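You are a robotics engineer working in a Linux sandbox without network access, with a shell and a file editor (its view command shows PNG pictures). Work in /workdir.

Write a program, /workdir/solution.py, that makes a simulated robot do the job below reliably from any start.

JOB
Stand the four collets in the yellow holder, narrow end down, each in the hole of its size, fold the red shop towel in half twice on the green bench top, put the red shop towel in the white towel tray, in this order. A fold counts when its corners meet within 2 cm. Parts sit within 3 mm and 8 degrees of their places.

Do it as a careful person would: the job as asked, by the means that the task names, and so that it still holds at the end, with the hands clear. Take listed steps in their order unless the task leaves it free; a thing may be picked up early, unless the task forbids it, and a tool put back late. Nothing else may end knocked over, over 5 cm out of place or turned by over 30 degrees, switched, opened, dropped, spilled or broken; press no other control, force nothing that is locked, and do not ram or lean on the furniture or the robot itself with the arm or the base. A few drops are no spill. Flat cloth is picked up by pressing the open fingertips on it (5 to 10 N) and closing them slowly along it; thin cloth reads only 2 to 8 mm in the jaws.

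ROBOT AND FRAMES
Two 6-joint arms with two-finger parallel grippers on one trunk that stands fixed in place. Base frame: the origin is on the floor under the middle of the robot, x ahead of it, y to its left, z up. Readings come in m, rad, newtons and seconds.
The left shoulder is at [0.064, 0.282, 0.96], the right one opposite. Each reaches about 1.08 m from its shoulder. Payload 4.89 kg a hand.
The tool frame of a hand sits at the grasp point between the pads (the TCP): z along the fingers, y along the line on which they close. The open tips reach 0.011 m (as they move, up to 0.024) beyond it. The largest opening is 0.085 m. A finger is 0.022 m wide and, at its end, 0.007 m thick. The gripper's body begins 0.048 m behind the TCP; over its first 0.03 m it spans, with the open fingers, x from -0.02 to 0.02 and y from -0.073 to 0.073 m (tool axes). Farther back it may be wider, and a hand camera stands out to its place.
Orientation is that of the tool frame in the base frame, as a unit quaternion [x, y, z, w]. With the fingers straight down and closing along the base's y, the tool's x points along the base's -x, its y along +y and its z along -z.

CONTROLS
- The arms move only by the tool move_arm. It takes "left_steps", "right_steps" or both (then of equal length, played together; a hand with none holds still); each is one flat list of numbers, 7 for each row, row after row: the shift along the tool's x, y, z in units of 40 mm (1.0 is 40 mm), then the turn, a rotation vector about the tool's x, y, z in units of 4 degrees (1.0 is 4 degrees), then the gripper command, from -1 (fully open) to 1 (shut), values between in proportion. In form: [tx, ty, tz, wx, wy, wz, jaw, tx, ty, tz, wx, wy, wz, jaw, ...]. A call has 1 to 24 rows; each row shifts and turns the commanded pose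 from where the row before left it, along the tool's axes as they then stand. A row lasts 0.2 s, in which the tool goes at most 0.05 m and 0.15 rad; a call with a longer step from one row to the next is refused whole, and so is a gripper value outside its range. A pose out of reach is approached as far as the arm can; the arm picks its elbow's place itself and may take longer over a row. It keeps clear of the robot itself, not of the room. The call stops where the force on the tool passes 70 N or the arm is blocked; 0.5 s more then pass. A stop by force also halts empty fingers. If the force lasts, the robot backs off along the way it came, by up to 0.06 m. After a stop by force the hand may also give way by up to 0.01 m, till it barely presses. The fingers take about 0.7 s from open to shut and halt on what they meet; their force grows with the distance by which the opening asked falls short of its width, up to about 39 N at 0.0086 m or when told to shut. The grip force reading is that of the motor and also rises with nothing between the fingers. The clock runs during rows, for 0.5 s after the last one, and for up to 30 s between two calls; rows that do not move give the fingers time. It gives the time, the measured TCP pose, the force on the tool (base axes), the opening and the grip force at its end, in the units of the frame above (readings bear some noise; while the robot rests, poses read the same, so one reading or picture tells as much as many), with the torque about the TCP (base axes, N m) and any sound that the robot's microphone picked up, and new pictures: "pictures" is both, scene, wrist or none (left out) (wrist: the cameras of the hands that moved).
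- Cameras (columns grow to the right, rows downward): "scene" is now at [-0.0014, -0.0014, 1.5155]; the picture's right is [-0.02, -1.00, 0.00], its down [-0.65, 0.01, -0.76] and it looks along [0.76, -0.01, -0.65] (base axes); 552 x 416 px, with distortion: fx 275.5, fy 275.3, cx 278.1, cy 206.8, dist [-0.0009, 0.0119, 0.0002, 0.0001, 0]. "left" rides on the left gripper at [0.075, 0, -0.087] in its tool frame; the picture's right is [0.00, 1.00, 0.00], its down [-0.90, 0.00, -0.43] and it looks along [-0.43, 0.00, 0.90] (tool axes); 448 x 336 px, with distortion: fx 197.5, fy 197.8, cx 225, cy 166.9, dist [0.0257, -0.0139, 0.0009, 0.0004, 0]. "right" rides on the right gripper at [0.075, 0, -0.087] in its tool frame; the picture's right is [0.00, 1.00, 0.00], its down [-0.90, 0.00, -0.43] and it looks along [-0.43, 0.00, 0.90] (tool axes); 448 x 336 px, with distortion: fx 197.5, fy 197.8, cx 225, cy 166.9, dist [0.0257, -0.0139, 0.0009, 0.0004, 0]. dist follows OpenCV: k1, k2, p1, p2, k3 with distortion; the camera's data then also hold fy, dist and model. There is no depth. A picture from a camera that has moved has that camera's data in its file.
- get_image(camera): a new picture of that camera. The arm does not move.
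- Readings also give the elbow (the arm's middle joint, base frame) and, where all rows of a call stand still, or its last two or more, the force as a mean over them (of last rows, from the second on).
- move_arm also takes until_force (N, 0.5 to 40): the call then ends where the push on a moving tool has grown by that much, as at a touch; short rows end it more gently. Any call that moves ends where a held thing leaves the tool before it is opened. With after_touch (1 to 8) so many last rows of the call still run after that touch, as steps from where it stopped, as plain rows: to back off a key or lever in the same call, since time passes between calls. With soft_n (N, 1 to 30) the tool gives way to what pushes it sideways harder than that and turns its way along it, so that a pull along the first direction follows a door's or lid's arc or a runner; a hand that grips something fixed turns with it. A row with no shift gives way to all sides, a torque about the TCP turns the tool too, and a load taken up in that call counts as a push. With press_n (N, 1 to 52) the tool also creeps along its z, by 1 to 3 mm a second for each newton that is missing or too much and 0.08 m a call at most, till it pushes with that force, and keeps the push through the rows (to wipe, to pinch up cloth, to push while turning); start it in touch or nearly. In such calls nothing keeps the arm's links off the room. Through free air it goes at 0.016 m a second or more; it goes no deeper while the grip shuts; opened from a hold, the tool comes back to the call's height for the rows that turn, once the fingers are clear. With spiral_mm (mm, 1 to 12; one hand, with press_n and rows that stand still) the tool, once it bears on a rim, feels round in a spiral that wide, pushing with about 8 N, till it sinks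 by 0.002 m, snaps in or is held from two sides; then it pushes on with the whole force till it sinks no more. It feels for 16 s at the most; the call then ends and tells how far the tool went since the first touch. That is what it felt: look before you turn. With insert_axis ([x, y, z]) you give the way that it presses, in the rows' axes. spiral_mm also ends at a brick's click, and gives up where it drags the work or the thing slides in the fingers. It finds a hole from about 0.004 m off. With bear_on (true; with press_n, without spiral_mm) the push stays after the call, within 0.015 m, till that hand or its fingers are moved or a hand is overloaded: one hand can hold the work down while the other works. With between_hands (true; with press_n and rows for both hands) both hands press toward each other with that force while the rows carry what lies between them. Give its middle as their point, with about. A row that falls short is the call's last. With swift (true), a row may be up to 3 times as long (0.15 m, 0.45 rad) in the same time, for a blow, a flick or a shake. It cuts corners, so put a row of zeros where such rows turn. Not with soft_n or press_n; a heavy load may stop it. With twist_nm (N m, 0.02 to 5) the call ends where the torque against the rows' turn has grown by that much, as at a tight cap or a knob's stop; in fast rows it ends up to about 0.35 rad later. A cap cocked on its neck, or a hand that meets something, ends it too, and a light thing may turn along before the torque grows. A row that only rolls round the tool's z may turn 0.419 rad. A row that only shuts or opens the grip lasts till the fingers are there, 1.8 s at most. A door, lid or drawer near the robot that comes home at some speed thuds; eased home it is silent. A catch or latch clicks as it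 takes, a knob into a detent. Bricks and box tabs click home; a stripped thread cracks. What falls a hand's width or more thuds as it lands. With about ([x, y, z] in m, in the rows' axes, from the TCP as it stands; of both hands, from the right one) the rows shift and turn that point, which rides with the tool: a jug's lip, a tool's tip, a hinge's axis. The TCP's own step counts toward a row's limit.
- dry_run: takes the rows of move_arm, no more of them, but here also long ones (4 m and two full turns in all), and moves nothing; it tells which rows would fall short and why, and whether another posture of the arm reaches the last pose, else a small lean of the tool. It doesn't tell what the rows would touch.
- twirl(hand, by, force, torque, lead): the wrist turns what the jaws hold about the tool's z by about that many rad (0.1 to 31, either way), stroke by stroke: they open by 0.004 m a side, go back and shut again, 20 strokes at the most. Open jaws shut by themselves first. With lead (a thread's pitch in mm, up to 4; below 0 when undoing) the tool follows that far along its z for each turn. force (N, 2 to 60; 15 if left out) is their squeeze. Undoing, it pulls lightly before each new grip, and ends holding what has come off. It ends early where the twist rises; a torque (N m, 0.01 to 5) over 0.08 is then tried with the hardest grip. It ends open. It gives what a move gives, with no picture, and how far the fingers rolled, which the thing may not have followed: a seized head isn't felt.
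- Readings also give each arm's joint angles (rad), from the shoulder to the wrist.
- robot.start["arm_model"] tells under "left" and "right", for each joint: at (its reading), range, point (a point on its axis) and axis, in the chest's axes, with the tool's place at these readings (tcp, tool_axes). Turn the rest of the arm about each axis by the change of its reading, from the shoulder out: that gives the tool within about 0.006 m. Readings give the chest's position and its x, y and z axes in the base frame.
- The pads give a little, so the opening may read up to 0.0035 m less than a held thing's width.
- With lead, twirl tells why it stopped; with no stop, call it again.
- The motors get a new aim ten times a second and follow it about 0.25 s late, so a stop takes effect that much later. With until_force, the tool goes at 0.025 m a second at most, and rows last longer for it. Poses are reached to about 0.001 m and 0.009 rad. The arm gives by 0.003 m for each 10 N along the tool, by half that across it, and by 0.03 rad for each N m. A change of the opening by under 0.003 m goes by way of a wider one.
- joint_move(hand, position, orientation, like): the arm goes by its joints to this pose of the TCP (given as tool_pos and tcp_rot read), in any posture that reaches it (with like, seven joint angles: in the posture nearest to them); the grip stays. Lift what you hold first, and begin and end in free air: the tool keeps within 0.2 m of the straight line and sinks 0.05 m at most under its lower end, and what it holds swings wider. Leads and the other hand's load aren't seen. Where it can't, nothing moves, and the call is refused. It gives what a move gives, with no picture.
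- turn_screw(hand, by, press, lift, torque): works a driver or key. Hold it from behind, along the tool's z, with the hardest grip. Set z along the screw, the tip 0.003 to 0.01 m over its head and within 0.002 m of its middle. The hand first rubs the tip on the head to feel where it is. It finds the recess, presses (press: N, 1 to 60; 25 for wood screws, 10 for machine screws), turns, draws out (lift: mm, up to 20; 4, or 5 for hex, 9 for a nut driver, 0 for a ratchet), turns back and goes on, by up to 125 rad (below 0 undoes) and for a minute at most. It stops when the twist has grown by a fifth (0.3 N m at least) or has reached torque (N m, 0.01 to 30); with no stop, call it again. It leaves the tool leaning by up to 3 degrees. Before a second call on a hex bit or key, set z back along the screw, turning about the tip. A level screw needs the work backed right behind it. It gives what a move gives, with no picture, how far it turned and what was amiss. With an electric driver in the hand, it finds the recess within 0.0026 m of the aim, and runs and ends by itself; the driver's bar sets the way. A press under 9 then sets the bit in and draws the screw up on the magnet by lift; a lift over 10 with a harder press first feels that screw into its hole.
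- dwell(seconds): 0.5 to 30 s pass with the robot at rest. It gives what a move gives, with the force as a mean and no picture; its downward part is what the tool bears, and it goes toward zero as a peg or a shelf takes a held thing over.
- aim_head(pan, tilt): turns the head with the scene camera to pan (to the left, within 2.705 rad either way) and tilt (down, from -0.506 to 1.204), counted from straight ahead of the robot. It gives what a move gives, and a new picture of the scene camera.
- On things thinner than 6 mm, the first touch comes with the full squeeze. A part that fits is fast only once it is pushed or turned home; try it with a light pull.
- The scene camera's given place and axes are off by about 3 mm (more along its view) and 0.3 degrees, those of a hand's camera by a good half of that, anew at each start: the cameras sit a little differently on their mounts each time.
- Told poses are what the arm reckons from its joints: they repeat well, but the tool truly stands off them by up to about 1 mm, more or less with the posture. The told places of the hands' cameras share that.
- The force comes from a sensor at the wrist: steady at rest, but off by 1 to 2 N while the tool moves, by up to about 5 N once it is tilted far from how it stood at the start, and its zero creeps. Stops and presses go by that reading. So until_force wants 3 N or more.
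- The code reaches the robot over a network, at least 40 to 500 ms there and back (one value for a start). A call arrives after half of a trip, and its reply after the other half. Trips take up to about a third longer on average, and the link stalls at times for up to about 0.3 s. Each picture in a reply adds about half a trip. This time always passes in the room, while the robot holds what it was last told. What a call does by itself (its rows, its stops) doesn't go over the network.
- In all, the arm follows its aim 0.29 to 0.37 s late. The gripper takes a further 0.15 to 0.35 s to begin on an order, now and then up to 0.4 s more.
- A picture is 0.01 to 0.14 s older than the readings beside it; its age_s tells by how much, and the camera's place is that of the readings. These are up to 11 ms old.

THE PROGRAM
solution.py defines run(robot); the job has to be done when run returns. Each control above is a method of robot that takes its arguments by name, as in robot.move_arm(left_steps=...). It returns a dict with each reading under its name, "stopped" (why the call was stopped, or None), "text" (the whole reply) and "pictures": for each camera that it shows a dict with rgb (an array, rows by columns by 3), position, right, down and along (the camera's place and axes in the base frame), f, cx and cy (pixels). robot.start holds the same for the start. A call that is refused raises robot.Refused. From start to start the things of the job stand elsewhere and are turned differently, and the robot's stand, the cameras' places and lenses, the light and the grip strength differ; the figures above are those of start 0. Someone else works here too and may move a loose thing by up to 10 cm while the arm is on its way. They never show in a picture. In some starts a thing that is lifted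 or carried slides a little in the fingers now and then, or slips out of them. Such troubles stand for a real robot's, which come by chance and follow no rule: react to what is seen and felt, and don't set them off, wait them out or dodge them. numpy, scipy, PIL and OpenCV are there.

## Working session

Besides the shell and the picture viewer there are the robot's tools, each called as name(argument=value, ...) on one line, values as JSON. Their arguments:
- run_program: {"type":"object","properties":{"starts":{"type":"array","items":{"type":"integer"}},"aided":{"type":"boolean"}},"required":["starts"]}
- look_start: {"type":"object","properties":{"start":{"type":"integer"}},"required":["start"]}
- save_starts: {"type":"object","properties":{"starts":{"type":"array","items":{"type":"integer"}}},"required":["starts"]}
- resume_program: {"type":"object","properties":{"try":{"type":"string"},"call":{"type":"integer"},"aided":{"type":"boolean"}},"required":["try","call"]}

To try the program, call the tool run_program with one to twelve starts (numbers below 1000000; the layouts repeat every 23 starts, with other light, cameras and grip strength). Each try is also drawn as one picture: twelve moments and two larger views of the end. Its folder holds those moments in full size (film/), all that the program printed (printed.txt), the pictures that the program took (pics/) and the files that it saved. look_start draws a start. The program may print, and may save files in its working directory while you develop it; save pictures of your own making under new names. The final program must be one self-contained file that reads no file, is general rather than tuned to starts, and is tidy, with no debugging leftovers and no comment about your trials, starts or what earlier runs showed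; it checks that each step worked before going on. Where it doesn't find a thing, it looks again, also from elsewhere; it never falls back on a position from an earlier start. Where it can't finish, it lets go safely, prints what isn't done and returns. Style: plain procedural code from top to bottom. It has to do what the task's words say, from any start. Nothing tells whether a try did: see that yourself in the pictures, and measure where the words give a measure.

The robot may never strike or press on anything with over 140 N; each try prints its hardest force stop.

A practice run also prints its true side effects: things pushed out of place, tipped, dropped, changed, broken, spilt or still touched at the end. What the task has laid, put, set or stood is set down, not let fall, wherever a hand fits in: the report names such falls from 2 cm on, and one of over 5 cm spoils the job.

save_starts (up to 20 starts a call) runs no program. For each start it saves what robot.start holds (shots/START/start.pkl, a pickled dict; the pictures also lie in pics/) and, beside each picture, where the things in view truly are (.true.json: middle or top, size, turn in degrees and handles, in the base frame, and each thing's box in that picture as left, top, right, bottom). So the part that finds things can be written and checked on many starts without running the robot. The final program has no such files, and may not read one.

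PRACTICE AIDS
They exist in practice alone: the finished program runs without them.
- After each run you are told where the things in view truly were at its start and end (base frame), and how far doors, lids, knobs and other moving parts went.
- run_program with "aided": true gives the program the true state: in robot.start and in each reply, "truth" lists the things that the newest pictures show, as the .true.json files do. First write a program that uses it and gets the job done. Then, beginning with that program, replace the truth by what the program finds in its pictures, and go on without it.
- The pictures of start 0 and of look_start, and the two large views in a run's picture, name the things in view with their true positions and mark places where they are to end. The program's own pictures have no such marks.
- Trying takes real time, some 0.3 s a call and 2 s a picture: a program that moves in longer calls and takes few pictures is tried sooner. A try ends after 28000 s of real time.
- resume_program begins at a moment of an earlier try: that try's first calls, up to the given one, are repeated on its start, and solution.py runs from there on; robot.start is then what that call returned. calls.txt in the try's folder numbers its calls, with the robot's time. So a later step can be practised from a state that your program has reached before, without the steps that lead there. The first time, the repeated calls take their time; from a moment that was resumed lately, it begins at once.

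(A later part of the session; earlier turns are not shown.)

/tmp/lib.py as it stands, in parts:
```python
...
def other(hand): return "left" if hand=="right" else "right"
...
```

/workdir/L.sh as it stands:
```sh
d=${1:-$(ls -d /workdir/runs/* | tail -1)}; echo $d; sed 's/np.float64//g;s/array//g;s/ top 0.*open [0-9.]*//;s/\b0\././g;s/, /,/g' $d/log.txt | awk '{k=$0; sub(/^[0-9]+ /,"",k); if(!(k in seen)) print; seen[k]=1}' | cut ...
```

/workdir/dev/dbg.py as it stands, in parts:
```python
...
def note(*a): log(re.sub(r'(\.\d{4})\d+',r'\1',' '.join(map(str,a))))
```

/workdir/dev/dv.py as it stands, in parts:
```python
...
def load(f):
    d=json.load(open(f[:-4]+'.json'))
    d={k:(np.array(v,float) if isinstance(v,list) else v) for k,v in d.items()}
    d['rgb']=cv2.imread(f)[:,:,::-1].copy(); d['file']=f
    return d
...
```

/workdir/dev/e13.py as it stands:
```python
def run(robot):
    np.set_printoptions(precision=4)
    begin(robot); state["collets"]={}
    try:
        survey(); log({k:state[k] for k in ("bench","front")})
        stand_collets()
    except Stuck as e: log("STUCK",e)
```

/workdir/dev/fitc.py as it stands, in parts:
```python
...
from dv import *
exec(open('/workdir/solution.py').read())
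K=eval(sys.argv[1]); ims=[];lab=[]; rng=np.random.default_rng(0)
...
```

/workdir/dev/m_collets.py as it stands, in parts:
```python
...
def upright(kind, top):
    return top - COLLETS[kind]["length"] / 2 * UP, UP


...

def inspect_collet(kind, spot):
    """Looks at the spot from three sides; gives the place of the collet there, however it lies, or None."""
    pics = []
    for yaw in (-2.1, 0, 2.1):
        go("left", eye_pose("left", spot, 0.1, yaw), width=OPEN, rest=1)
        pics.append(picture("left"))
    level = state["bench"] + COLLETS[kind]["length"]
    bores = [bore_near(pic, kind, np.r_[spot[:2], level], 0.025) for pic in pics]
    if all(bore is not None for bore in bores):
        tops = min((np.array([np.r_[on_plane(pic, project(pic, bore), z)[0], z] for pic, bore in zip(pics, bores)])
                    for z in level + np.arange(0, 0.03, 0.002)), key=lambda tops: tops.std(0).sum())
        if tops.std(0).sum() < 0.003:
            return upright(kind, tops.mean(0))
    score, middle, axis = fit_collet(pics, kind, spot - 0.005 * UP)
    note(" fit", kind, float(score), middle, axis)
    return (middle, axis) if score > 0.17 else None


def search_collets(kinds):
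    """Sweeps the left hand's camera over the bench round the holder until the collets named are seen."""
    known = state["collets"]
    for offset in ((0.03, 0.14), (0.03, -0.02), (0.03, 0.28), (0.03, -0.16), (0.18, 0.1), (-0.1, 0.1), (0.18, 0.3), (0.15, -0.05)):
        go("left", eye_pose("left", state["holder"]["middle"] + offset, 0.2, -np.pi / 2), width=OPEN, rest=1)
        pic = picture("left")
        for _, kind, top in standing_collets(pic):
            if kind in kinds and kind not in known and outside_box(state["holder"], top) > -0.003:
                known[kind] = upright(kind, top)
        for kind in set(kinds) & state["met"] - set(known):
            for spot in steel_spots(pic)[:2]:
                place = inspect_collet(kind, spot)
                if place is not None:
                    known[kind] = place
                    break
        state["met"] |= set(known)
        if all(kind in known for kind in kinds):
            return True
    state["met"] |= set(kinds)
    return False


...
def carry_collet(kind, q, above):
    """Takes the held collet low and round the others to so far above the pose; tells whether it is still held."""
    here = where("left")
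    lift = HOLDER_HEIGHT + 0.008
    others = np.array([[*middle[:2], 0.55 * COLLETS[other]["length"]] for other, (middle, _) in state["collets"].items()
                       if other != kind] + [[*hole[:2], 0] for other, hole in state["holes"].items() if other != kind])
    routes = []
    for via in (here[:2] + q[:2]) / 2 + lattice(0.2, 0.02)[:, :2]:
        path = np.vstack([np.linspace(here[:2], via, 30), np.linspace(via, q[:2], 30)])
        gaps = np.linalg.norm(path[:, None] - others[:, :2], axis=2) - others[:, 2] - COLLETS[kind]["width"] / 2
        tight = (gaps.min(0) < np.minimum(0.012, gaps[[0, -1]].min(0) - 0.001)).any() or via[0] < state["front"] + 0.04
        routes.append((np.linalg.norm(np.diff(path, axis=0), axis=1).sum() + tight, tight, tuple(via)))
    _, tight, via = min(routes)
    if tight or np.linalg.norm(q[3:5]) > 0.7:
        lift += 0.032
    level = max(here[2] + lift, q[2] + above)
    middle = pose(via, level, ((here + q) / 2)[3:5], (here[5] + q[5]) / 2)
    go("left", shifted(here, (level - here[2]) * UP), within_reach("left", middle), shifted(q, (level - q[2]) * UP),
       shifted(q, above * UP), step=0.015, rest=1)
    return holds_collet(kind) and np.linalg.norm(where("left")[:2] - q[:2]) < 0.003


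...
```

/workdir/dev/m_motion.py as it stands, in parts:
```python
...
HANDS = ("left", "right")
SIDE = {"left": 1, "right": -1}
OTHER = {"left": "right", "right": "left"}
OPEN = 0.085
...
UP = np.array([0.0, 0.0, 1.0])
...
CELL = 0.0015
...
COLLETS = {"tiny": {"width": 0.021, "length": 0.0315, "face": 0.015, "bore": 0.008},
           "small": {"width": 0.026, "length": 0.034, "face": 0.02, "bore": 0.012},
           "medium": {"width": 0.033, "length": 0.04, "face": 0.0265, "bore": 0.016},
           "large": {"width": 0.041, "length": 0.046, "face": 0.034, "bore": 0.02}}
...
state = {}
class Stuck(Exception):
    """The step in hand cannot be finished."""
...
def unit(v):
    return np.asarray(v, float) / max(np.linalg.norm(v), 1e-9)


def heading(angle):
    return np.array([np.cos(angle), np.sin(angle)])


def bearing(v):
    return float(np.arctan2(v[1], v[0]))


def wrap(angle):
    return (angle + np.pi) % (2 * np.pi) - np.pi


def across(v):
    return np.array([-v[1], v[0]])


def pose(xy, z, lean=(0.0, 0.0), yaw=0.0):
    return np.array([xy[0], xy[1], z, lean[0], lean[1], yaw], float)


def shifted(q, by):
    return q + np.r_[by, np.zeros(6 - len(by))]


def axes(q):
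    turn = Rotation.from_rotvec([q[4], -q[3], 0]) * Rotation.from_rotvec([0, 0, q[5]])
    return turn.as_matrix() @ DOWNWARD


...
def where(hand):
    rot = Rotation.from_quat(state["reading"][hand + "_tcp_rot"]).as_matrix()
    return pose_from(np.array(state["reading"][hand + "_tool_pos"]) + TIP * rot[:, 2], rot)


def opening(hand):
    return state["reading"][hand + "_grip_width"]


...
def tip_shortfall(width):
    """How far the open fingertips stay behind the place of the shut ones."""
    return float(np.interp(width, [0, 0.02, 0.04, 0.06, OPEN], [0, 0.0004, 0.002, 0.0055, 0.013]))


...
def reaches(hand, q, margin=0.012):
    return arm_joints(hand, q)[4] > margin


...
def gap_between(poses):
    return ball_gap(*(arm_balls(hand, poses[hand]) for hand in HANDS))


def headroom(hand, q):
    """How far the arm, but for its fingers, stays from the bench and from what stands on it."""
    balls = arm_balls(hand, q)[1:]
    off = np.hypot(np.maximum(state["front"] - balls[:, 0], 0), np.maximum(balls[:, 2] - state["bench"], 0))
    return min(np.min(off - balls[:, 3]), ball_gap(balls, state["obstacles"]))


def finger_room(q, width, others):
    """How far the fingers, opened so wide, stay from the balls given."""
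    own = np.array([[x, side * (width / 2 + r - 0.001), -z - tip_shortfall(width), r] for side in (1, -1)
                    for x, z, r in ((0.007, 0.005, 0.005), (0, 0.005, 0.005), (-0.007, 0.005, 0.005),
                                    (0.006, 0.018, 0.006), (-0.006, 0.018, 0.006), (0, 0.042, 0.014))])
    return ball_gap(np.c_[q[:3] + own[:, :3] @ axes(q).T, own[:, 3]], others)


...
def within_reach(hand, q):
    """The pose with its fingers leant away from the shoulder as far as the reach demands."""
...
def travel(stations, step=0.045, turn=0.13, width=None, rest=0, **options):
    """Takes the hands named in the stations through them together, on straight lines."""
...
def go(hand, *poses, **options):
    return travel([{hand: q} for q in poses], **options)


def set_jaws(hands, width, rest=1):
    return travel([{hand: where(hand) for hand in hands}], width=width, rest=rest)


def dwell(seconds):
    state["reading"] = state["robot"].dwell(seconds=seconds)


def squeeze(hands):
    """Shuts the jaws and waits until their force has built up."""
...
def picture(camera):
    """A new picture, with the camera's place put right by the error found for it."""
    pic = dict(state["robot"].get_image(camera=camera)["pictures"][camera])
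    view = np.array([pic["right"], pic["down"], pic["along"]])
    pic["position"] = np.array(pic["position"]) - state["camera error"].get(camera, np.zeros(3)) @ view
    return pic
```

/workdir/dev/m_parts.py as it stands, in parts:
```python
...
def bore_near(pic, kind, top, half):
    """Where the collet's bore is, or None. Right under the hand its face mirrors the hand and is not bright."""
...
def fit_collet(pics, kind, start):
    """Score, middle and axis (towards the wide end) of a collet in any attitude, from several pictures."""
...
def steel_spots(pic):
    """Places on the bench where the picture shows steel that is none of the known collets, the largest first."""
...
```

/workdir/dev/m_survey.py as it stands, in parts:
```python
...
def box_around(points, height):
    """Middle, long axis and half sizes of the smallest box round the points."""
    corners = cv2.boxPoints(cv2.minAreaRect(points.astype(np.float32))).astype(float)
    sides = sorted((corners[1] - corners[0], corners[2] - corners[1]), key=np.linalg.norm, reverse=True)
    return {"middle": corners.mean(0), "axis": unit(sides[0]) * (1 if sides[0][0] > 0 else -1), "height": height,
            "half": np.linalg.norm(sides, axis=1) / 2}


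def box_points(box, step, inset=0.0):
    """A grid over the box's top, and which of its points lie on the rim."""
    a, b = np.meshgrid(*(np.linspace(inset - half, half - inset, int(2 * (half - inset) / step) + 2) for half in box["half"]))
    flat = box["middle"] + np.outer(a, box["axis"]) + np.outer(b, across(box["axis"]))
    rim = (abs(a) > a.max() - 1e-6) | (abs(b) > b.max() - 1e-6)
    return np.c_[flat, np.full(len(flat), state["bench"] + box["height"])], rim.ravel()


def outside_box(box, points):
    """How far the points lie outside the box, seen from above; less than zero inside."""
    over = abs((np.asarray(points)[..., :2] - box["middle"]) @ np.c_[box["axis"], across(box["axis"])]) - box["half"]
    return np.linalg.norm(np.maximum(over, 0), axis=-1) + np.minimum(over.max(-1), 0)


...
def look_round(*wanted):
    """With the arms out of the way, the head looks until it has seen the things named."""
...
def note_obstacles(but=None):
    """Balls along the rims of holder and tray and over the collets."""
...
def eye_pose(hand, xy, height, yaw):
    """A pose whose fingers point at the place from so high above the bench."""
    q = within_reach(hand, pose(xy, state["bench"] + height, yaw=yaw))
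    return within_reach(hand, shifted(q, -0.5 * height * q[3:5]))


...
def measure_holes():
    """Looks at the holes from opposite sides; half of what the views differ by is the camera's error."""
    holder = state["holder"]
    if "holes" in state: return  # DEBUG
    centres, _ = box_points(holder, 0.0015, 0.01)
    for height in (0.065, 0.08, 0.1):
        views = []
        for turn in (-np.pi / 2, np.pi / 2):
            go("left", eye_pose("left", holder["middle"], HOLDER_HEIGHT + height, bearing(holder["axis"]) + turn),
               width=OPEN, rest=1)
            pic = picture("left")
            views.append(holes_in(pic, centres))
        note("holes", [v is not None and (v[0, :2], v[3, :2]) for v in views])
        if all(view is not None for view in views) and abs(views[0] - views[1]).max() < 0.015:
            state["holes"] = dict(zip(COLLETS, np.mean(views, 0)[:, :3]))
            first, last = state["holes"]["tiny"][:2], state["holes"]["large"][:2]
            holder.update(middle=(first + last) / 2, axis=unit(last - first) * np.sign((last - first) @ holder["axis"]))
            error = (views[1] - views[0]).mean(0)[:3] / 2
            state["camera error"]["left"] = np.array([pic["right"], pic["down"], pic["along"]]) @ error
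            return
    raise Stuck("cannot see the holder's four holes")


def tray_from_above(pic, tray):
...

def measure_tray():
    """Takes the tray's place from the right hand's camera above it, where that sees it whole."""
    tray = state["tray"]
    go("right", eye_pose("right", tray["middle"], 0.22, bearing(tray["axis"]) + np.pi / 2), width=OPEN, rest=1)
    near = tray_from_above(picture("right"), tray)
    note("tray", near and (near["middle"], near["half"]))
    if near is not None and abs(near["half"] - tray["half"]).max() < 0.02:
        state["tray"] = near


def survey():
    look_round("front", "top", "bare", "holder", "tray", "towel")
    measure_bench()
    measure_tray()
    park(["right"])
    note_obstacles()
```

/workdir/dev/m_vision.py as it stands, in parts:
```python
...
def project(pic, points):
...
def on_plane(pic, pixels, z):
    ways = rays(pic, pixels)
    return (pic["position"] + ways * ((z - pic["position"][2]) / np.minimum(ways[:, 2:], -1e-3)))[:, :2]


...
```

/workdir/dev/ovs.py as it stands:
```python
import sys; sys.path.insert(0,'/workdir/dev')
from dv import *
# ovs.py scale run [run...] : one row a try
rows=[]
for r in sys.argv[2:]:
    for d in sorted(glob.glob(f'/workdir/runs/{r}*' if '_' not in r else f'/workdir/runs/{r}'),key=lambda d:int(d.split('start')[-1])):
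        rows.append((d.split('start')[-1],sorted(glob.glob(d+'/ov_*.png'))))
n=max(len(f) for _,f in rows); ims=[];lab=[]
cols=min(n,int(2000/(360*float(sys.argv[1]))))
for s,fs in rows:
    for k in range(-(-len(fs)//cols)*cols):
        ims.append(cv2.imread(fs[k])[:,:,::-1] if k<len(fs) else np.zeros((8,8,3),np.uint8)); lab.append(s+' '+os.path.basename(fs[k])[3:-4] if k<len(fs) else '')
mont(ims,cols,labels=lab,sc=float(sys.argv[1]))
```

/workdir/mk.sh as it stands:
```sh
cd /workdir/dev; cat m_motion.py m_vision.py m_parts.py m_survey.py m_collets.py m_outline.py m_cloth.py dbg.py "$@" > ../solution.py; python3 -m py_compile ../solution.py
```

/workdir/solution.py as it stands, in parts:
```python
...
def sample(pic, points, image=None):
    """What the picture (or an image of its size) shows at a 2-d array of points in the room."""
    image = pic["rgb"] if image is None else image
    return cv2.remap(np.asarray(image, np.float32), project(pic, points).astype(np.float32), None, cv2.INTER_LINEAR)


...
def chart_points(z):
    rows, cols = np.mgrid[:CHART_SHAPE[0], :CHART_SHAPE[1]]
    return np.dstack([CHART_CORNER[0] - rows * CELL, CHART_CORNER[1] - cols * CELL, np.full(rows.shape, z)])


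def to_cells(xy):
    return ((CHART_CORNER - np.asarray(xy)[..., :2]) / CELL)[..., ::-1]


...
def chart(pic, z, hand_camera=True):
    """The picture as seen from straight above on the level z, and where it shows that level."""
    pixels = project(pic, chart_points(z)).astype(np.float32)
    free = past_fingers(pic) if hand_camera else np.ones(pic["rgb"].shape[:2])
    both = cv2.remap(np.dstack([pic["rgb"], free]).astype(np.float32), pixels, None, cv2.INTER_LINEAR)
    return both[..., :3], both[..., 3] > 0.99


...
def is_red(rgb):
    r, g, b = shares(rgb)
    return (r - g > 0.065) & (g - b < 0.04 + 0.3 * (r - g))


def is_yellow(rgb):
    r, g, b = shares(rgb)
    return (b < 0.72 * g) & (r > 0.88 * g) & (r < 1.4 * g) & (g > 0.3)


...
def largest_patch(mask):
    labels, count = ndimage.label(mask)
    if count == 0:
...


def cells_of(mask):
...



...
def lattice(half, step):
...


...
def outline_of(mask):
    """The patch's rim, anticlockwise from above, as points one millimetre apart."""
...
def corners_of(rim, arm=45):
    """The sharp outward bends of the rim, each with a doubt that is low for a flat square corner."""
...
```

```bash
cd /workdir; python3 - <<'E'
s=open('dev/m_collets.py').read()
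a=s.index('def inspect_collet'); b=s.index('def search_collets')
s=s[:a]+'''def standing_top(pics, kind, spot):
    """The top of such a collet standing near the spot, at the height on which the pictures agree, or None."""
    level = state["bench"] + COLLETS[kind]["length"]
    bores = [bore_near(pic, kind, np.r_[spot[:2], level], 0.025) for pic in pics]
    if any(bore is None for bore in bores):
        return None
    tops = min((np.array([np.r_[on_plane(pic, project(pic, bore), z)[0], z] for pic, bore in zip(pics, bores)])
                for z in level + np.arange(0, 0.03, 0.002)), key=lambda tops: tops.std(0).sum())
    return tops.mean(0) if tops.std(0).sum() < 0.003 else None


def inspect_spot(kinds, spot):
    """Looks at the spot from three sides and notes which of the collets is there and how it lies."""
    pics = []
    for yaw in (-2.1, 0, 2.1):
        go("left", eye_pose("left", spot, 0.1, yaw), width=OPEN, rest=1)
        pics.append(picture("left"))
    for kind in kinds:
        top = standing_top(pics, kind, spot)
        if top is not None:
            state["collets"][kind] = upright(kind, top)
            return
    fits = {kind: fit_collet(pics, kind, spot - 0.005 * UP) for kind in kinds}
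    kind = max(kinds, key=lambda kind: fits[kind][0] * COLLETS[kind]["width"] * COLLETS[kind]["length"])
    note(" fit", kind, float(fits[kind][0]), fits)
    if fits[kind][0] > 0.18:
        state["collets"][kind] = fits[kind][1:]


'''+s[b:]
a=s.index('        for kind in set(kinds) & state["met"]'); b=s.index('        state["met"] |= set(known)')
s=s[:a]+'''        for spot in steel_spots(pic)[:3]:
            strayed = [kind for kind in COLLETS if kind in state["met"] and kind not in known]
            if strayed:
                inspect_spot(strayed, spot)
'''+s[b:]
s=s.replace('''    for offset in ((0.03, 0.14), (0.03, -0.02), (0.03, 0.28), (0.03, -0.16), (0.18, 0.1), (-0.1, 0.1), (0.18, 0.3), (0.15, -0.05)):''','''    for offset in itertools.product((0.03, 0.18, -0.1), (0.14, -0.02, 0.28, -0.16, -0.3)):''')
s=s.replace("step=0.015, rest=1)\n    return holds","step=0.02, rest=1)\n    return holds")
s=s.replace('''        go("left", eye_pose("left", state["holder"]["middle"] + offset, 0.2, -np.pi / 2), width=OPEN, rest=1)
''','''        q = eye_pose("left", state["holder"]["middle"] + offset, 0.2, -np.pi / 2)
        if not reaches("left", q):
            continue
        go("left", q, width=OPEN, rest=1)
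''')
open('dev/m_collets.py','w').write(s)
E
sh mk.sh e13.py; ls runs/020_start17; python3 dev/ovs.py 0.75 020
```

```text
calls.txt
film
film.png
log.txt
ov_0.png
ov_1.png
ov_2.png
ov_3.png
ov_4.png
pics
printed.txt
solution.py
```

View /workdir/v/a.png

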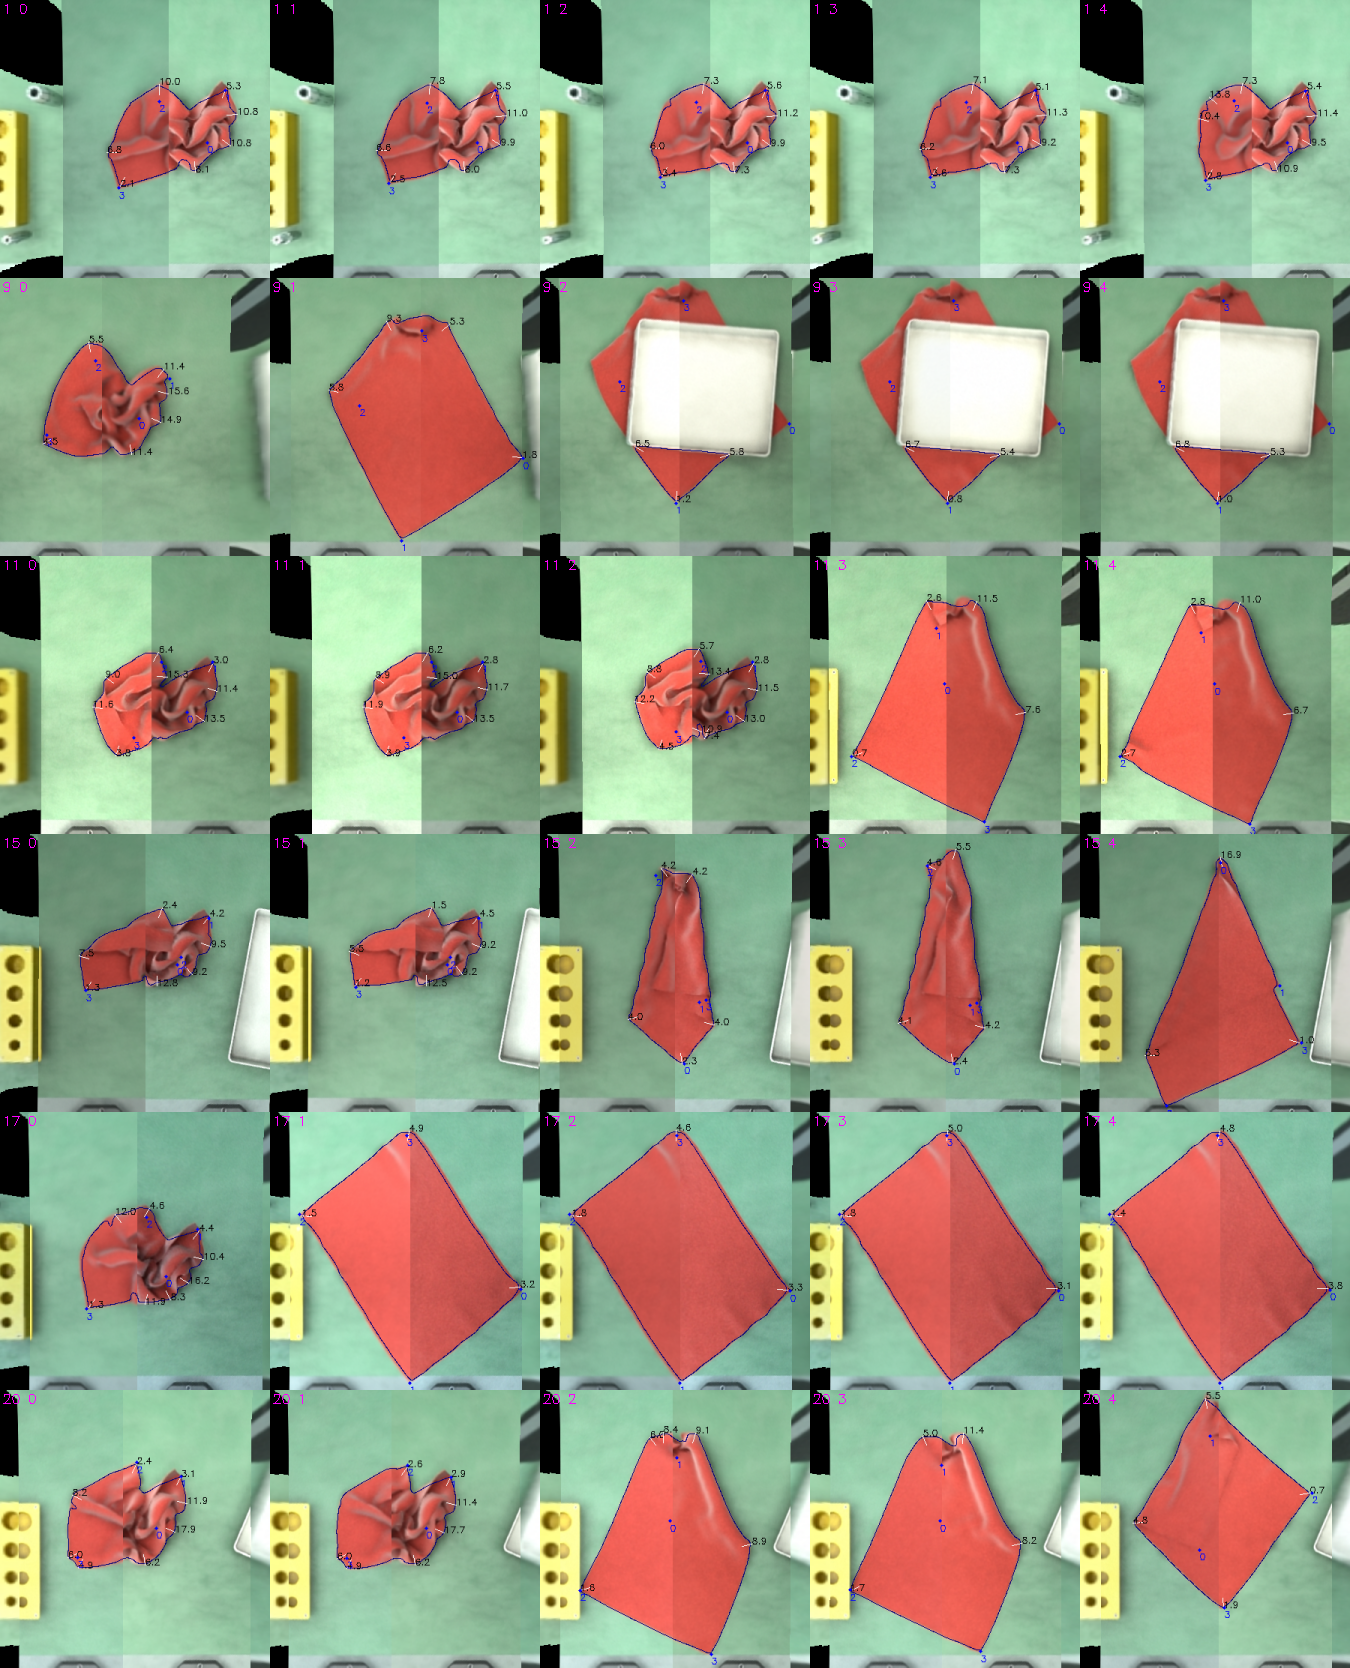

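```bash
cd /workdir; cp dev/m_cloth.py dev/old_cloth.py; python3 - <<'E'
s=open('dev/m_survey.py').read()
a=s.index('def measure_tray'); b=s.index('def survey')
s=s[:a]+'''def measure_tray():
    """Takes the tray's place, and the right camera's error, from two opposite views above it."""
    tray, views = state["tray"], []
    for turn in (-np.pi / 2, np.pi / 2):
        go("right", eye_pose("right", tray["middle"], 0.24, bearing(tray["axis"]) + turn), width=OPEN, rest=1)
        pic = picture("right")
        views.append(tray_from_above(pic, tray))
    note("tray", [view and (view["middle"], view["half"]) for view in views])
    if all(view is not None and abs(view["half"] - tray["half"]).max() < 0.02 for view in views):
        tray.update({key: (views[0][key] + views[1][key]) / 2 for key in tray})
        if abs(views[0]["half"] - views[1]["half"]).max() < 0.003:
            correct_camera("right", pic, np.r_[views[1]["middle"] - views[0]["middle"], 0] / 2)
    low = box_points(tray, 0.02)[0][:, 1].max()
    high = box_points(state["holder"], 0.02)[0][:, 1].min()
    spare = max((high - low) / 2 - 0.215, 0)
    state["lane"] = (low + high) / 2 + np.clip(-(low + high) / 2, -spare, spare)
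    note_obstacles()


'''+s[b:]
s=s.replace('''    park(["right"])
    note_obstacles()''','''    park(["right"])''')
s=s.replace('''            error = (views[1] - views[0]).mean(0)[:3] / 2
            state["camera error"]["left"] = np.array([pic["right"], pic["down"], pic["along"]]) @ error
''','''            correct_camera("left", pic, (views[1] - views[0]).mean(0)[:3] / 2)
''')
open('dev/m_survey.py','w').write(s)
s=open('dev/m_motion.py').read()
s+='''

def correct_camera(camera, pic, error):
    view = np.array([pic["right"], pic["down"], pic["along"]])
    state["camera error"][camera] = state["camera error"].get(camera, 0) + view @ error


def park(hands):
    travel([{hand: pose((0.55, 0.55 * SIDE[hand]), 1.05, yaw=-SIDE[hand] * 1.2) for hand in hands}])
'''
open('dev/m_motion.py','w').write(s)
E
cat > dev/m_cloth.py <<'E'


# ---------------------------------------------------------------- seeing the towel
SHORT, LONG = 0.293, 0.402
PLEAT = 0.04
OVERHANG, BITE, INSET = 0.026, 0.023, 0.014


def red_cells(pic):
    colours, seen = chart(pic, state["bench"] + 0.002)
    return is_red(cv2.GaussianBlur(colours, (0, 0), 0.8)) & seen & ~is_yellow(colours), seen


def view_towel():
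    """Both hand cameras look down on the towel; what stands off the bench shows as their difference."""
    for again in (False, True):
        if again:
            look_round("towel")
        x, y = np.clip(state["towel"], [0.7, -0.2], [0.8, 0.2])
        travel([{hand: within_reach(hand, pose((x, y + 0.1 * SIDE[hand]), state["bench"] + 0.3, (0, -0.15 * SIDE[hand]),
                                               -SIDE[hand] * np.pi / 2)) for hand in HANDS}], width=OPEN, rest=1)
        pics = [picture(hand) for hand in HANDS]
        (a, sees_a), (b, sees_b) = map(red_cells, pics)
        mask = largest_patch((a | ~sees_a) & (b | ~sees_b) & (a | b))
        if mask.sum() * CELL ** 2 > 0.008:
            break
    else:
        raise Stuck("cannot see the towel")
    raised = cells_of((a ^ b) & sees_a & sees_b)
    rim = outline_of(mask)
    corners = corners_of(rim)
    for corner in corners:
        corner["raised"] = np.sum(np.linalg.norm(raised - corner["tip"], axis=1) < 0.04) * CELL ** 2 / 0.08
        corner["doubt"] += max(corner["raised"] - 0.002, 0) / 0.002
    state["towel"] = cells_of(mask).mean(0)
    view = {"mask": mask, "rim": rim, "corners": corners, "area": mask.sum() * CELL ** 2, "box": box_around(rim, 0)}
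    show_view(view, pics)
    return view


def corner_close_up(pic, tip, inward, within):
    """The tip of the towel's square corner near the place given, or None."""
    red = red_cells(pic)[0] & (np.linalg.norm(chart_points(0)[..., :2] - tip, axis=2) < within + 0.06)
    if red.sum() < 200:
        return None
    near = [corner for corner in corners_of(outline_of(largest_patch(red)), 35)
            if np.linalg.norm(corner["tip"] - tip) < within and corner["inward"] @ inward > 0.85]
    best = min(near, key=lambda corner: corner["doubt"], default=None)
    note(" tip", tip, best and (best["tip"], best["doubt"]))
    return best["tip"] if best is not None and best["doubt"] < 4 else None


def near_hem(view, length):
    """Left and right end of the straight edge of that length, between square corners, that most faces the robot."""
    hems = []
    for a, b in itertools.permutations([corner for corner in view["corners"] if corner["doubt"] < 4], 2):
        run = (b["index"] - a["index"]) % len(view["rim"]) * 0.001
        line = a["tip"] - b["tip"]
        if abs(np.linalg.norm(line) - length) < 0.015 and run < length + 0.02 and unit(line)[1] > -0.3:
            hems.append((a["tip"], b["tip"]))
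    return max(hems, key=lambda hem: hem[0][1] - hem[1][1], default=None)


# ---------------------------------------------------------------- handling the towel

def holds_cloth(hand):
    return 0.0006 < opening(hand) < 0.02


def lift_hands(hands, height):
    travel([{hand: within_reach(hand, shifted(where(hand), height * UP)) for hand in hands}], step=0.02)


def pinch_pose(hand, corner):
    """Cost and pose of the easiest way to set both open fingertips on the corner, one behind the other."""
    spot, best = corner["tip"] + (0.013 + PLEAT / 2) * corner["inward"], (np.inf, None)
    for flip, twist, lean in itertools.product((1, -1), (0, 0.25, -0.25, 0.5, -0.5), np.arange(-0.75, 0.76, 0.125)):
        yaw = wrap(bearing(corner["inward"]) + flip * np.pi / 2 + twist)
        cost = 2 * abs(twist) + abs(lean) + 0.05 * abs(yaw + SIDE[hand] * 1.2)
        q = pose(spot, state["bench"] + 0.011 * abs(np.sin(lean)) - tip_shortfall(PLEAT), lean * heading(yaw), yaw)
        if (cost < best[0] and abs(yaw) < 2.6 and spot[0] > state["front"] + 0.025 and reaches(hand, shifted(q, 0.05 * UP), 0.02)
                and headroom(hand, q) > 0.01 and finger_room(q, PLEAT, state["obstacles"]) > 0.008
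                and min(outside_box(state[name], spot) for name in ("tray", "holder")) > 0.02):
            best = (cost, q)
    return best


def pinch(hand, q):
    """Presses the open fingertips on the cloth and closes them slowly along it."""
    go(hand, shifted(q, 0.07 * UP), shifted(q, 0.02 * UP), width=PLEAT, rest=1)
    pic = picture(hand)
    if is_red(sample(pic, (q[:3] + lattice(0.008, 0.002))[None])).mean() < 0.6:
        return False
    go(hand, shifted(q, -0.008 * UP), step=0.0025, until_force=4)
    here = where(hand)
    if here[2] > q[2] + 0.015:
        return False
    widths = [PLEAT] * 4 + list(np.linspace(PLEAT, 0, 11)[1:]) + [0] * 5
    play({hand: [here] * len(widths)}, {hand: widths}, press_n=7, insert_axis=(axes(here).T @ -UP).tolist())
    squeeze([hand])
    note("pinch", hand, q, here[2], opening(hand))
    return holds_cloth(hand)


def draw_out(view):
    """Takes the likeliest corner, lets the towel hang from it in front of the bench and draws it over the edge."""
    choices = []
    for corner, hand in itertools.product(sorted(view["corners"], key=lambda corner: corner["doubt"])[:6], HANDS):
        cost, q = pinch_pose(hand, corner)
        tried = sum(np.linalg.norm(corner["tip"] - tip) < 0.03 for tip in state["pinched"])
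        choices.append((cost + corner["doubt"] + 2 * tried, hand, q, corner["tip"]))
    cost, hand, q, tip = min(choices, key=lambda choice: choice[0], default=[np.inf] * 4)
    if cost == np.inf:
        raise Stuck("cannot get hold of the towel")
    state["pinched"].append(tip)
    park([OTHER[hand]])
    if pinch(hand, q):
        front, length = state["front"], np.hypot(SHORT, LONG) - 0.045

        def at(x, height):
            return within_reach(hand, pose((x, state["lane"]), state["bench"] + height, yaw=np.pi / 2 * np.sign(q[5])))

        end = max(x for x in np.arange(0.8, front + 0.06 + length, 0.005)
                  if reaches(hand, at(x, 0.015)) and np.linalg.norm(at(x, 0.015)[3:5]) < 0.8)
        rest = front + 0.06 + length - end
        lift_hands([hand], 0.07)
        for poses, step in (([at(min(state["towel"][0], 0.85), 0.28), at(front + 0.06, length + 0.02)], 0.035),
                            ([at(front - 0.08, length), at(front - 0.08, 0.2), at(front - 0.07, 0.04)], 0.035),
                            ([at(x, 0.03) for x in np.linspace(front + 0.1, end, 4)], 0.025),
                            ([at(end - 0.01, 0.03 + 1.5 * rest), at(end, 0.015)], 0.025)):
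            if holds_cloth(hand):
                go(hand, *poses, step=step)
        state["towel"] = np.array([0.82, state["lane"]])
    set_jaws([hand], PLEAT)
    lift_hands([hand], 0.08)


def slide(spots, pivot, goal, turn):
    """With fingertips on two spots, moves the towel so that the pivot comes to the goal and turns it about that."""
    def track(yaw, tilt):
        stations = []
        for part in np.linspace(0, 1, 6):
            spin = np.c_[heading(part * turn), across(heading(part * turn))]
            left, right = (pivot + part * (goal - pivot) + spin @ (spot - pivot) for spot in spots)
            stations.append({hand: within_reach(hand, pose(xy, state["bench"], -SIDE[hand] * tilt * unit(left - right),
                                                           bearing(left - right) - np.pi / 2 - SIDE[hand] * yaw))
                             for hand, xy in zip(HANDS, (left, right))})
        return stations

    def room(stations):
        return min(min(0.025, gap_between(poses), *(headroom(hand, q) + 0.015 for hand, q in poses.items())) for poses in stations)

    stations = max((track(yaw, tilt) for tilt in (0, 0.15, 0.3) for yaw in (0, np.pi / 2)), key=room)
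    for height in (0.08, 0.018):
        travel([{hand: shifted(q, height * UP) for hand, q in stations[0].items()}], width=0.02)
    for hand, q in stations[0].items():
        go(hand, shifted(q, -0.01 * UP), step=0.0025, until_force=3)
    rise = {hand: where(hand)[2] - state["bench"] for hand in HANDS}
    travel([{hand: shifted(q, rise[hand] * UP) for hand, q in poses.items()} for poses in stations[:1] * 2 + stations],
           step=0.012, turn=0.08, press_n=5)
    note("slide", goal - pivot, turn, room(stations), list(rise.values()))
    lift_hands(HANDS, 0.04)


def slide_hem(left, right, x):
    """Brings the hem square across the lane at x; a large turn is made in part, about the towel's middle."""
    turn = wrap(np.pi / 2 - bearing(left - right))
    along = unit(left - right)
    if abs(turn) > 0.9:
        middle, turn = state["towel"], np.sign(turn) * 0.9
        spots = [middle + side * 0.075 * heading(np.pi / 2 - turn / 2) for side in (1, -1)]
        slide(spots, middle, np.array([state["front"] + 0.19, state["lane"]]), turn)
    else:
        spots = [end - side * 0.035 * along - 0.05 * across(along) for end, side in ((left, 1), (right, -1))]
        slide(spots, (left + right) / 2, np.array([x, state["lane"]]), turn)


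def edge_pose(hand, y, yaw):
    """The flattest pose in which the hand meets the bench's front edge from the robot's side."""
    for lean in np.arange(1.45, 0.9, -0.02):
        q = pose((state["front"] - 0.006, y), state["bench"] + 0.001, (lean, 0), yaw)
        if reaches(hand, shifted(q, [-0.03, 0, -0.01]), 0.005):
            break
    return q


def grip_overhang(poses):
    """Lifts the cloth that juts over the bench's edge with the lower finger and shuts the upper one on it."""
    def lower_pad_at(x, z, width):
        return {hand: shifted(q, [x, 0, z] + axes(q)[:, 2] * tip_shortfall(width) + np.cross(axes(q)[:, 2], [0, width / 2, 0]))
                for hand, q in poses.items()}

    travel([lower_pad_at(-0.035, 0.06, 0.055), lower_pad_at(-0.04, -0.033, 0.055)], width=0.055)
    travel([lower_pad_at(0.001, -0.033, 0.055)], step=0.015)
    travel([lower_pad_at(0.001, -0.02, 0.055), lower_pad_at(-0.005, -0.011, 0.055), lower_pad_at(-0.009, 0, 0.055)], step=0.005)
    widths = list(np.linspace(0.055, 0.01, 7)) + [0.01] * 3
    play({hand: [lower_pad_at(-0.009, 0, width)[hand] for width in widths[:-1]] for hand in poses},
         {hand: widths[1:] for hand in poses})
    travel([lower_pad_at(0, -0.002, 0.01)], step=0.004)
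    snap("jaws", *poses)
    squeeze(poses)
    note("gripped", [(where(hand)[:4], opening(hand)) for hand in poses])
    return all(map(holds_cloth, poses))


def release(hands, way):
    """Opens the jaws with one finger standing still and the other moving the way given, then lifts the hands."""
    widths = list(np.linspace(0, 0.045, 8)[1:]) + [0.045] * 3
    play({hand: [shifted(where(hand), way * width / 2) for width in [0, 0] + widths[:-2]] for hand in hands},
         {hand: widths for hand in hands})
    lift_hands(hands, 0.05)


def fold_over(length):
    """Draws the towel, held by two corners, flat over the bench's edge and lays those corners back on the other two."""
    front, half = state["front"], length / 2
    span = where("left")[1] - where("right")[1]
    origin, ahead = np.array([front, state["lane"]]), heading(0)

    def at(x, height, lean=0.0):
        return {hand: within_reach(hand, pose(origin + x * ahead + SIDE[hand] * span / 2 * across(ahead), state["bench"] + height,
                                              lean * ahead, bearing(ahead) - SIDE[hand] * np.pi / 2)) for hand in HANDS}

    def arc(middle, degrees, lean=0.0):
        return at(*([middle, 0] + (half - 0.028) * heading(np.radians(degrees))), lean)

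    for stations, step in (([at(-0.03, 0.1, 1.1), at(-0.06, length - 0.02, 0.2), at(-0.09, length - 0.07), at(-0.07, 0.04)], 0.035),
                           ([at(half, 0.03), at(length - 0.025, 0.08)], 0.025),
                           ([arc(half + 0.035, degrees) for degrees in (50, 70, 90, 105)], 0.02)):
        if all(map(holds_cloth, HANDS)):
            travel(stations, step=step, rest=1)
            snap("fold", "left", size=0)
    tips = [corner_close_up(picture(hand), origin + [0.035, SIDE[hand] * (span / 2 + INSET)], unit([1, -SIDE[hand]]), 0.05)
            for hand in HANDS]
    snap("target", *HANDS, size=2)
    if all(tip is not None for tip in tips):
        origin, ahead = np.mean(tips, 0), across(unit(tips[1] - tips[0]))
    travel([arc(half, 135, 0.2), arc(half, 155, 0.2), arc(half, 168, 0.1)], step=0.015)
    travel([at(BITE, 0.006)], step=0.01, rest=1)
    snap("down", *HANDS)
    release(HANDS, -ahead)
    snap("free", *HANDS)


def fold(view, width, length):
    """One move towards folding the towel across its length; tells whether that was the fold itself."""
    left, right = near_hem(view, width)
    middle = (left + right) / 2
    if abs(left[0] - right[0]) > 0.03 or np.linalg.norm(middle - [state["front"] + 0.04, state["lane"]]) > 0.03:
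        slide_hem(left, right, state["front"] + 0.035)
        return False
    slide_hem(left, right, state["front"] - OVERHANG)
    reach = np.linalg.norm(left - right) / 2 - INSET
    if grip_overhang({hand: edge_pose(hand, state["lane"] + SIDE[hand] * reach, -SIDE[hand] * np.pi / 2) for hand in HANDS}):
        fold_over(length)
        return True
    raise Stuck("missed")
E
cat > dev/dbg.py <<'E'


import time, json, re, pickle
np.set_printoptions(precision=3, suppress=True, linewidth=200)
def log(*a):
    with open("log.txt","a") as f: print("%.0f"%state["reading"]["time"],*a,file=f)
def note(*a): log(re.sub(r'np.float\d\d|array|[(),]','',re.sub(r'(\.\d{4})\d+',r'\1',' '.join(map(str,a)))))
class Counting:
    def __init__(s,r): s.r=r; s.n=0; s.start=r.start; s.Refused=r.Refused
    def __getattr__(s,k):
        def f(**a):
            s.n+=1; out=getattr(s.r,k)(**a)
            state.setdefault("T",{}).update({x["name"]:x for x in out.get("truth",[])})
            return out
        return f
def begin(robot, saved=None):
    state.update(bench=0.74, pinched=[], met=set(), collets={}); state["camera error"]={}
    if saved: state.update(pickle.load(open(saved,"rb")))
    state.update(robot=Counting(robot), reading=robot.start)
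    if "left_tool_pos" not in robot.start: dwell(0.5)
    state["jaws"] = {h: (opening(h) if opening(h) > 0.012 else 0) for h in HANDS}
def keep(tag):
    pickle.dump({k:v for k,v in state.items() if k not in ("robot","reading")},open(f"state_{tag}.pkl","wb"))
def true_corners():
    t=state.get("T",{}).get("red shop towel")
    return np.array(t["own_corners"]) if t else np.zeros((4,3))
def mism(C):
    D=np.linalg.norm(C[:,None]-C,axis=2)*1000
    return "d "+" ".join("%.0f"%D[i,j] for i,j in((0,3),(1,2),(0,1),(2,3),(0,2),(1,3)))
def mm(C): return " ".join("%.0f,%.0f,%.0f"%tuple(1000*(c-[0,0,0.74])) for c in C)
CROPS=[]
def snap(tag,*cams,size=1):
    for cam in cams:
        im=np.asarray(picture(cam)["rgb"])[:,:,::-1]
        if size==0: continue
        im=cv2.resize(im[130:250,145:305] if size==1 else im,(240,180),interpolation=cv2.INTER_CUBIC if size==1 else cv2.INTER_AREA)
        cv2.putText(im,"%.0f %s"%(state["reading"]["time"],tag),(2,12),0,0.45,(255,0,255),1); CROPS.append(im)
        c=CROPS+[CROPS[0]*0]*(-len(CROPS)%8)
        cv2.imwrite("crops.png",np.vstack([np.hstack(c[i:i+8]) for i in range(0,len(c),8)]))
    C=true_corners(); log("   T",tag,mm(C),mism(C))
VIEWS=[0]
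def show_view(view,pics):
    C=true_corners(); VIEWS[0]+=1; tag="%02d"%VIEWS[0]
    ims=[chart(p,0.742) for p in pics]
    left=(chart_points(0)[...,1]>state["towel"][1])&ims[0][1]|~ims[1][1]
    im=np.ascontiguousarray(np.where(left[...,None],ims[0][0],ims[1][0]).astype(np.uint8))
    P=lambda xy:tuple(np.round(to_cells(xy)).astype(int).tolist())
    for k in view["corners"]:
        if k["doubt"]<8: cv2.putText(im,"%.1f"%k["doubt"],P(k["tip"]-0.015*k["inward"]+[0,0.015]),0,0.4,(0,0,0),1)
    for k,c in enumerate(C): cv2.circle(im,P(c),2,(0,0,255),-1)
    a=to_cells([1.14,state["lane"]+0.27]).astype(int)
    cv2.imwrite(f"ov_{tag}.png",im[a[1]:a[1]+380,a[0]:a[0]+360,::-1]); keep(tag)
    log("VIEW",tag,"call",state["robot"].n,"area %.2f"%(view["area"]/SHORT/LONG),(2000*view["box"]["half"]).round(),mm(C),mism(C))
_play=play
def play(tracks, widths, **o):
    r=_play(tracks, widths, **o)
    off={h:np.linalg.norm((where(h)-t[-1])[:3]) for h,t in tracks.items()}
    if (r and "until_force" not in o) or (not r and max(off.values())>0.006 and "press_n" not in o): note("  !!",r and r[:75],[round(v,3) for v in off.values()],[where(h) for h in tracks],"gap %.3f"%gap_between({h:where(h) for h in HANDS}))
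    return r
E
cat > dev/e16.py <<'E'
def run(robot):
    begin(robot)
    try:
        survey(); note("lane",state["lane"],state["front"],state["bench"])
        folds=0
        for k in range(12):
            view=view_towel()
            if folds==2: break
            if folds==1:
                if near_hem(view,LONG/2) is None: break
                folds+=fold(view,LONG/2,SHORT)
            elif near_hem(view,SHORT) is not None: folds+=fold(view,SHORT,LONG)
            else: draw_out(view)
    except Stuck as e: log("STUCK",e)
E
sh mk.sh e16.py; cat > /tmp/a.py <<'E'
exec(open('/workdir/solution.py').read())
state.update(bench=0.74,front=0.611,obstacles=np.zeros((0,4)))
for lane in (0,0.1):
  for reach in (0.132,0.086):
    P={h:edge_pose(h,lane+SIDE[h]*reach,-SIDE[h]*np.pi/2) for h in HANDS}
    print(lane,reach,[round(q[3],2) for q in P.values()],round(gap_between(P),3),[(round(gap_between(Q),3),all(reaches(h,Q[h],0) for h in HANDS)) for x,z,l in ((-0.03,0.1,1.1),(-0.06,0.3,0.2),(0.15,0.03,0),(0.27,0.08,0),(0.377,0.08,0)) for Q in [{h:within_reach(h,pose((0.611+x,lane+SIDE[h]*reach),0.74+z,(l,0),-SIDE[h]*np.pi/2)) for h in HANDS}]])
print(np.cross(axes(P['left'])[:,2],[0,1,0]))
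E
python3 /tmp/a.py | sed 's/np.float64//g'
```

```text
0 0.132 [(1.41), (1.41)] 0.154 [((0.154), True), ((0.154), True), ((0.154), True), ((0.154), True), ((0.179), True)]
0 0.086 [(1.45), (1.45)] 0.062 [((0.062), True), ((0.062), True), ((0.062), True), ((0.062), True), ((0.098), True)]
0.1 0.132 [(1.21), (1.45)] 0.158 [((0.154), True), ((0.154), True), ((0.154), True), ((0.159), True), ((0.186), True)]
0.1 0.086 [(1.31), (1.45)] 0.066 [((0.062), True), ((0.062), True), ((0.062), True), ((0.074), True), ((0.105), True)]
[ 0.258 -0.     0.966]
```

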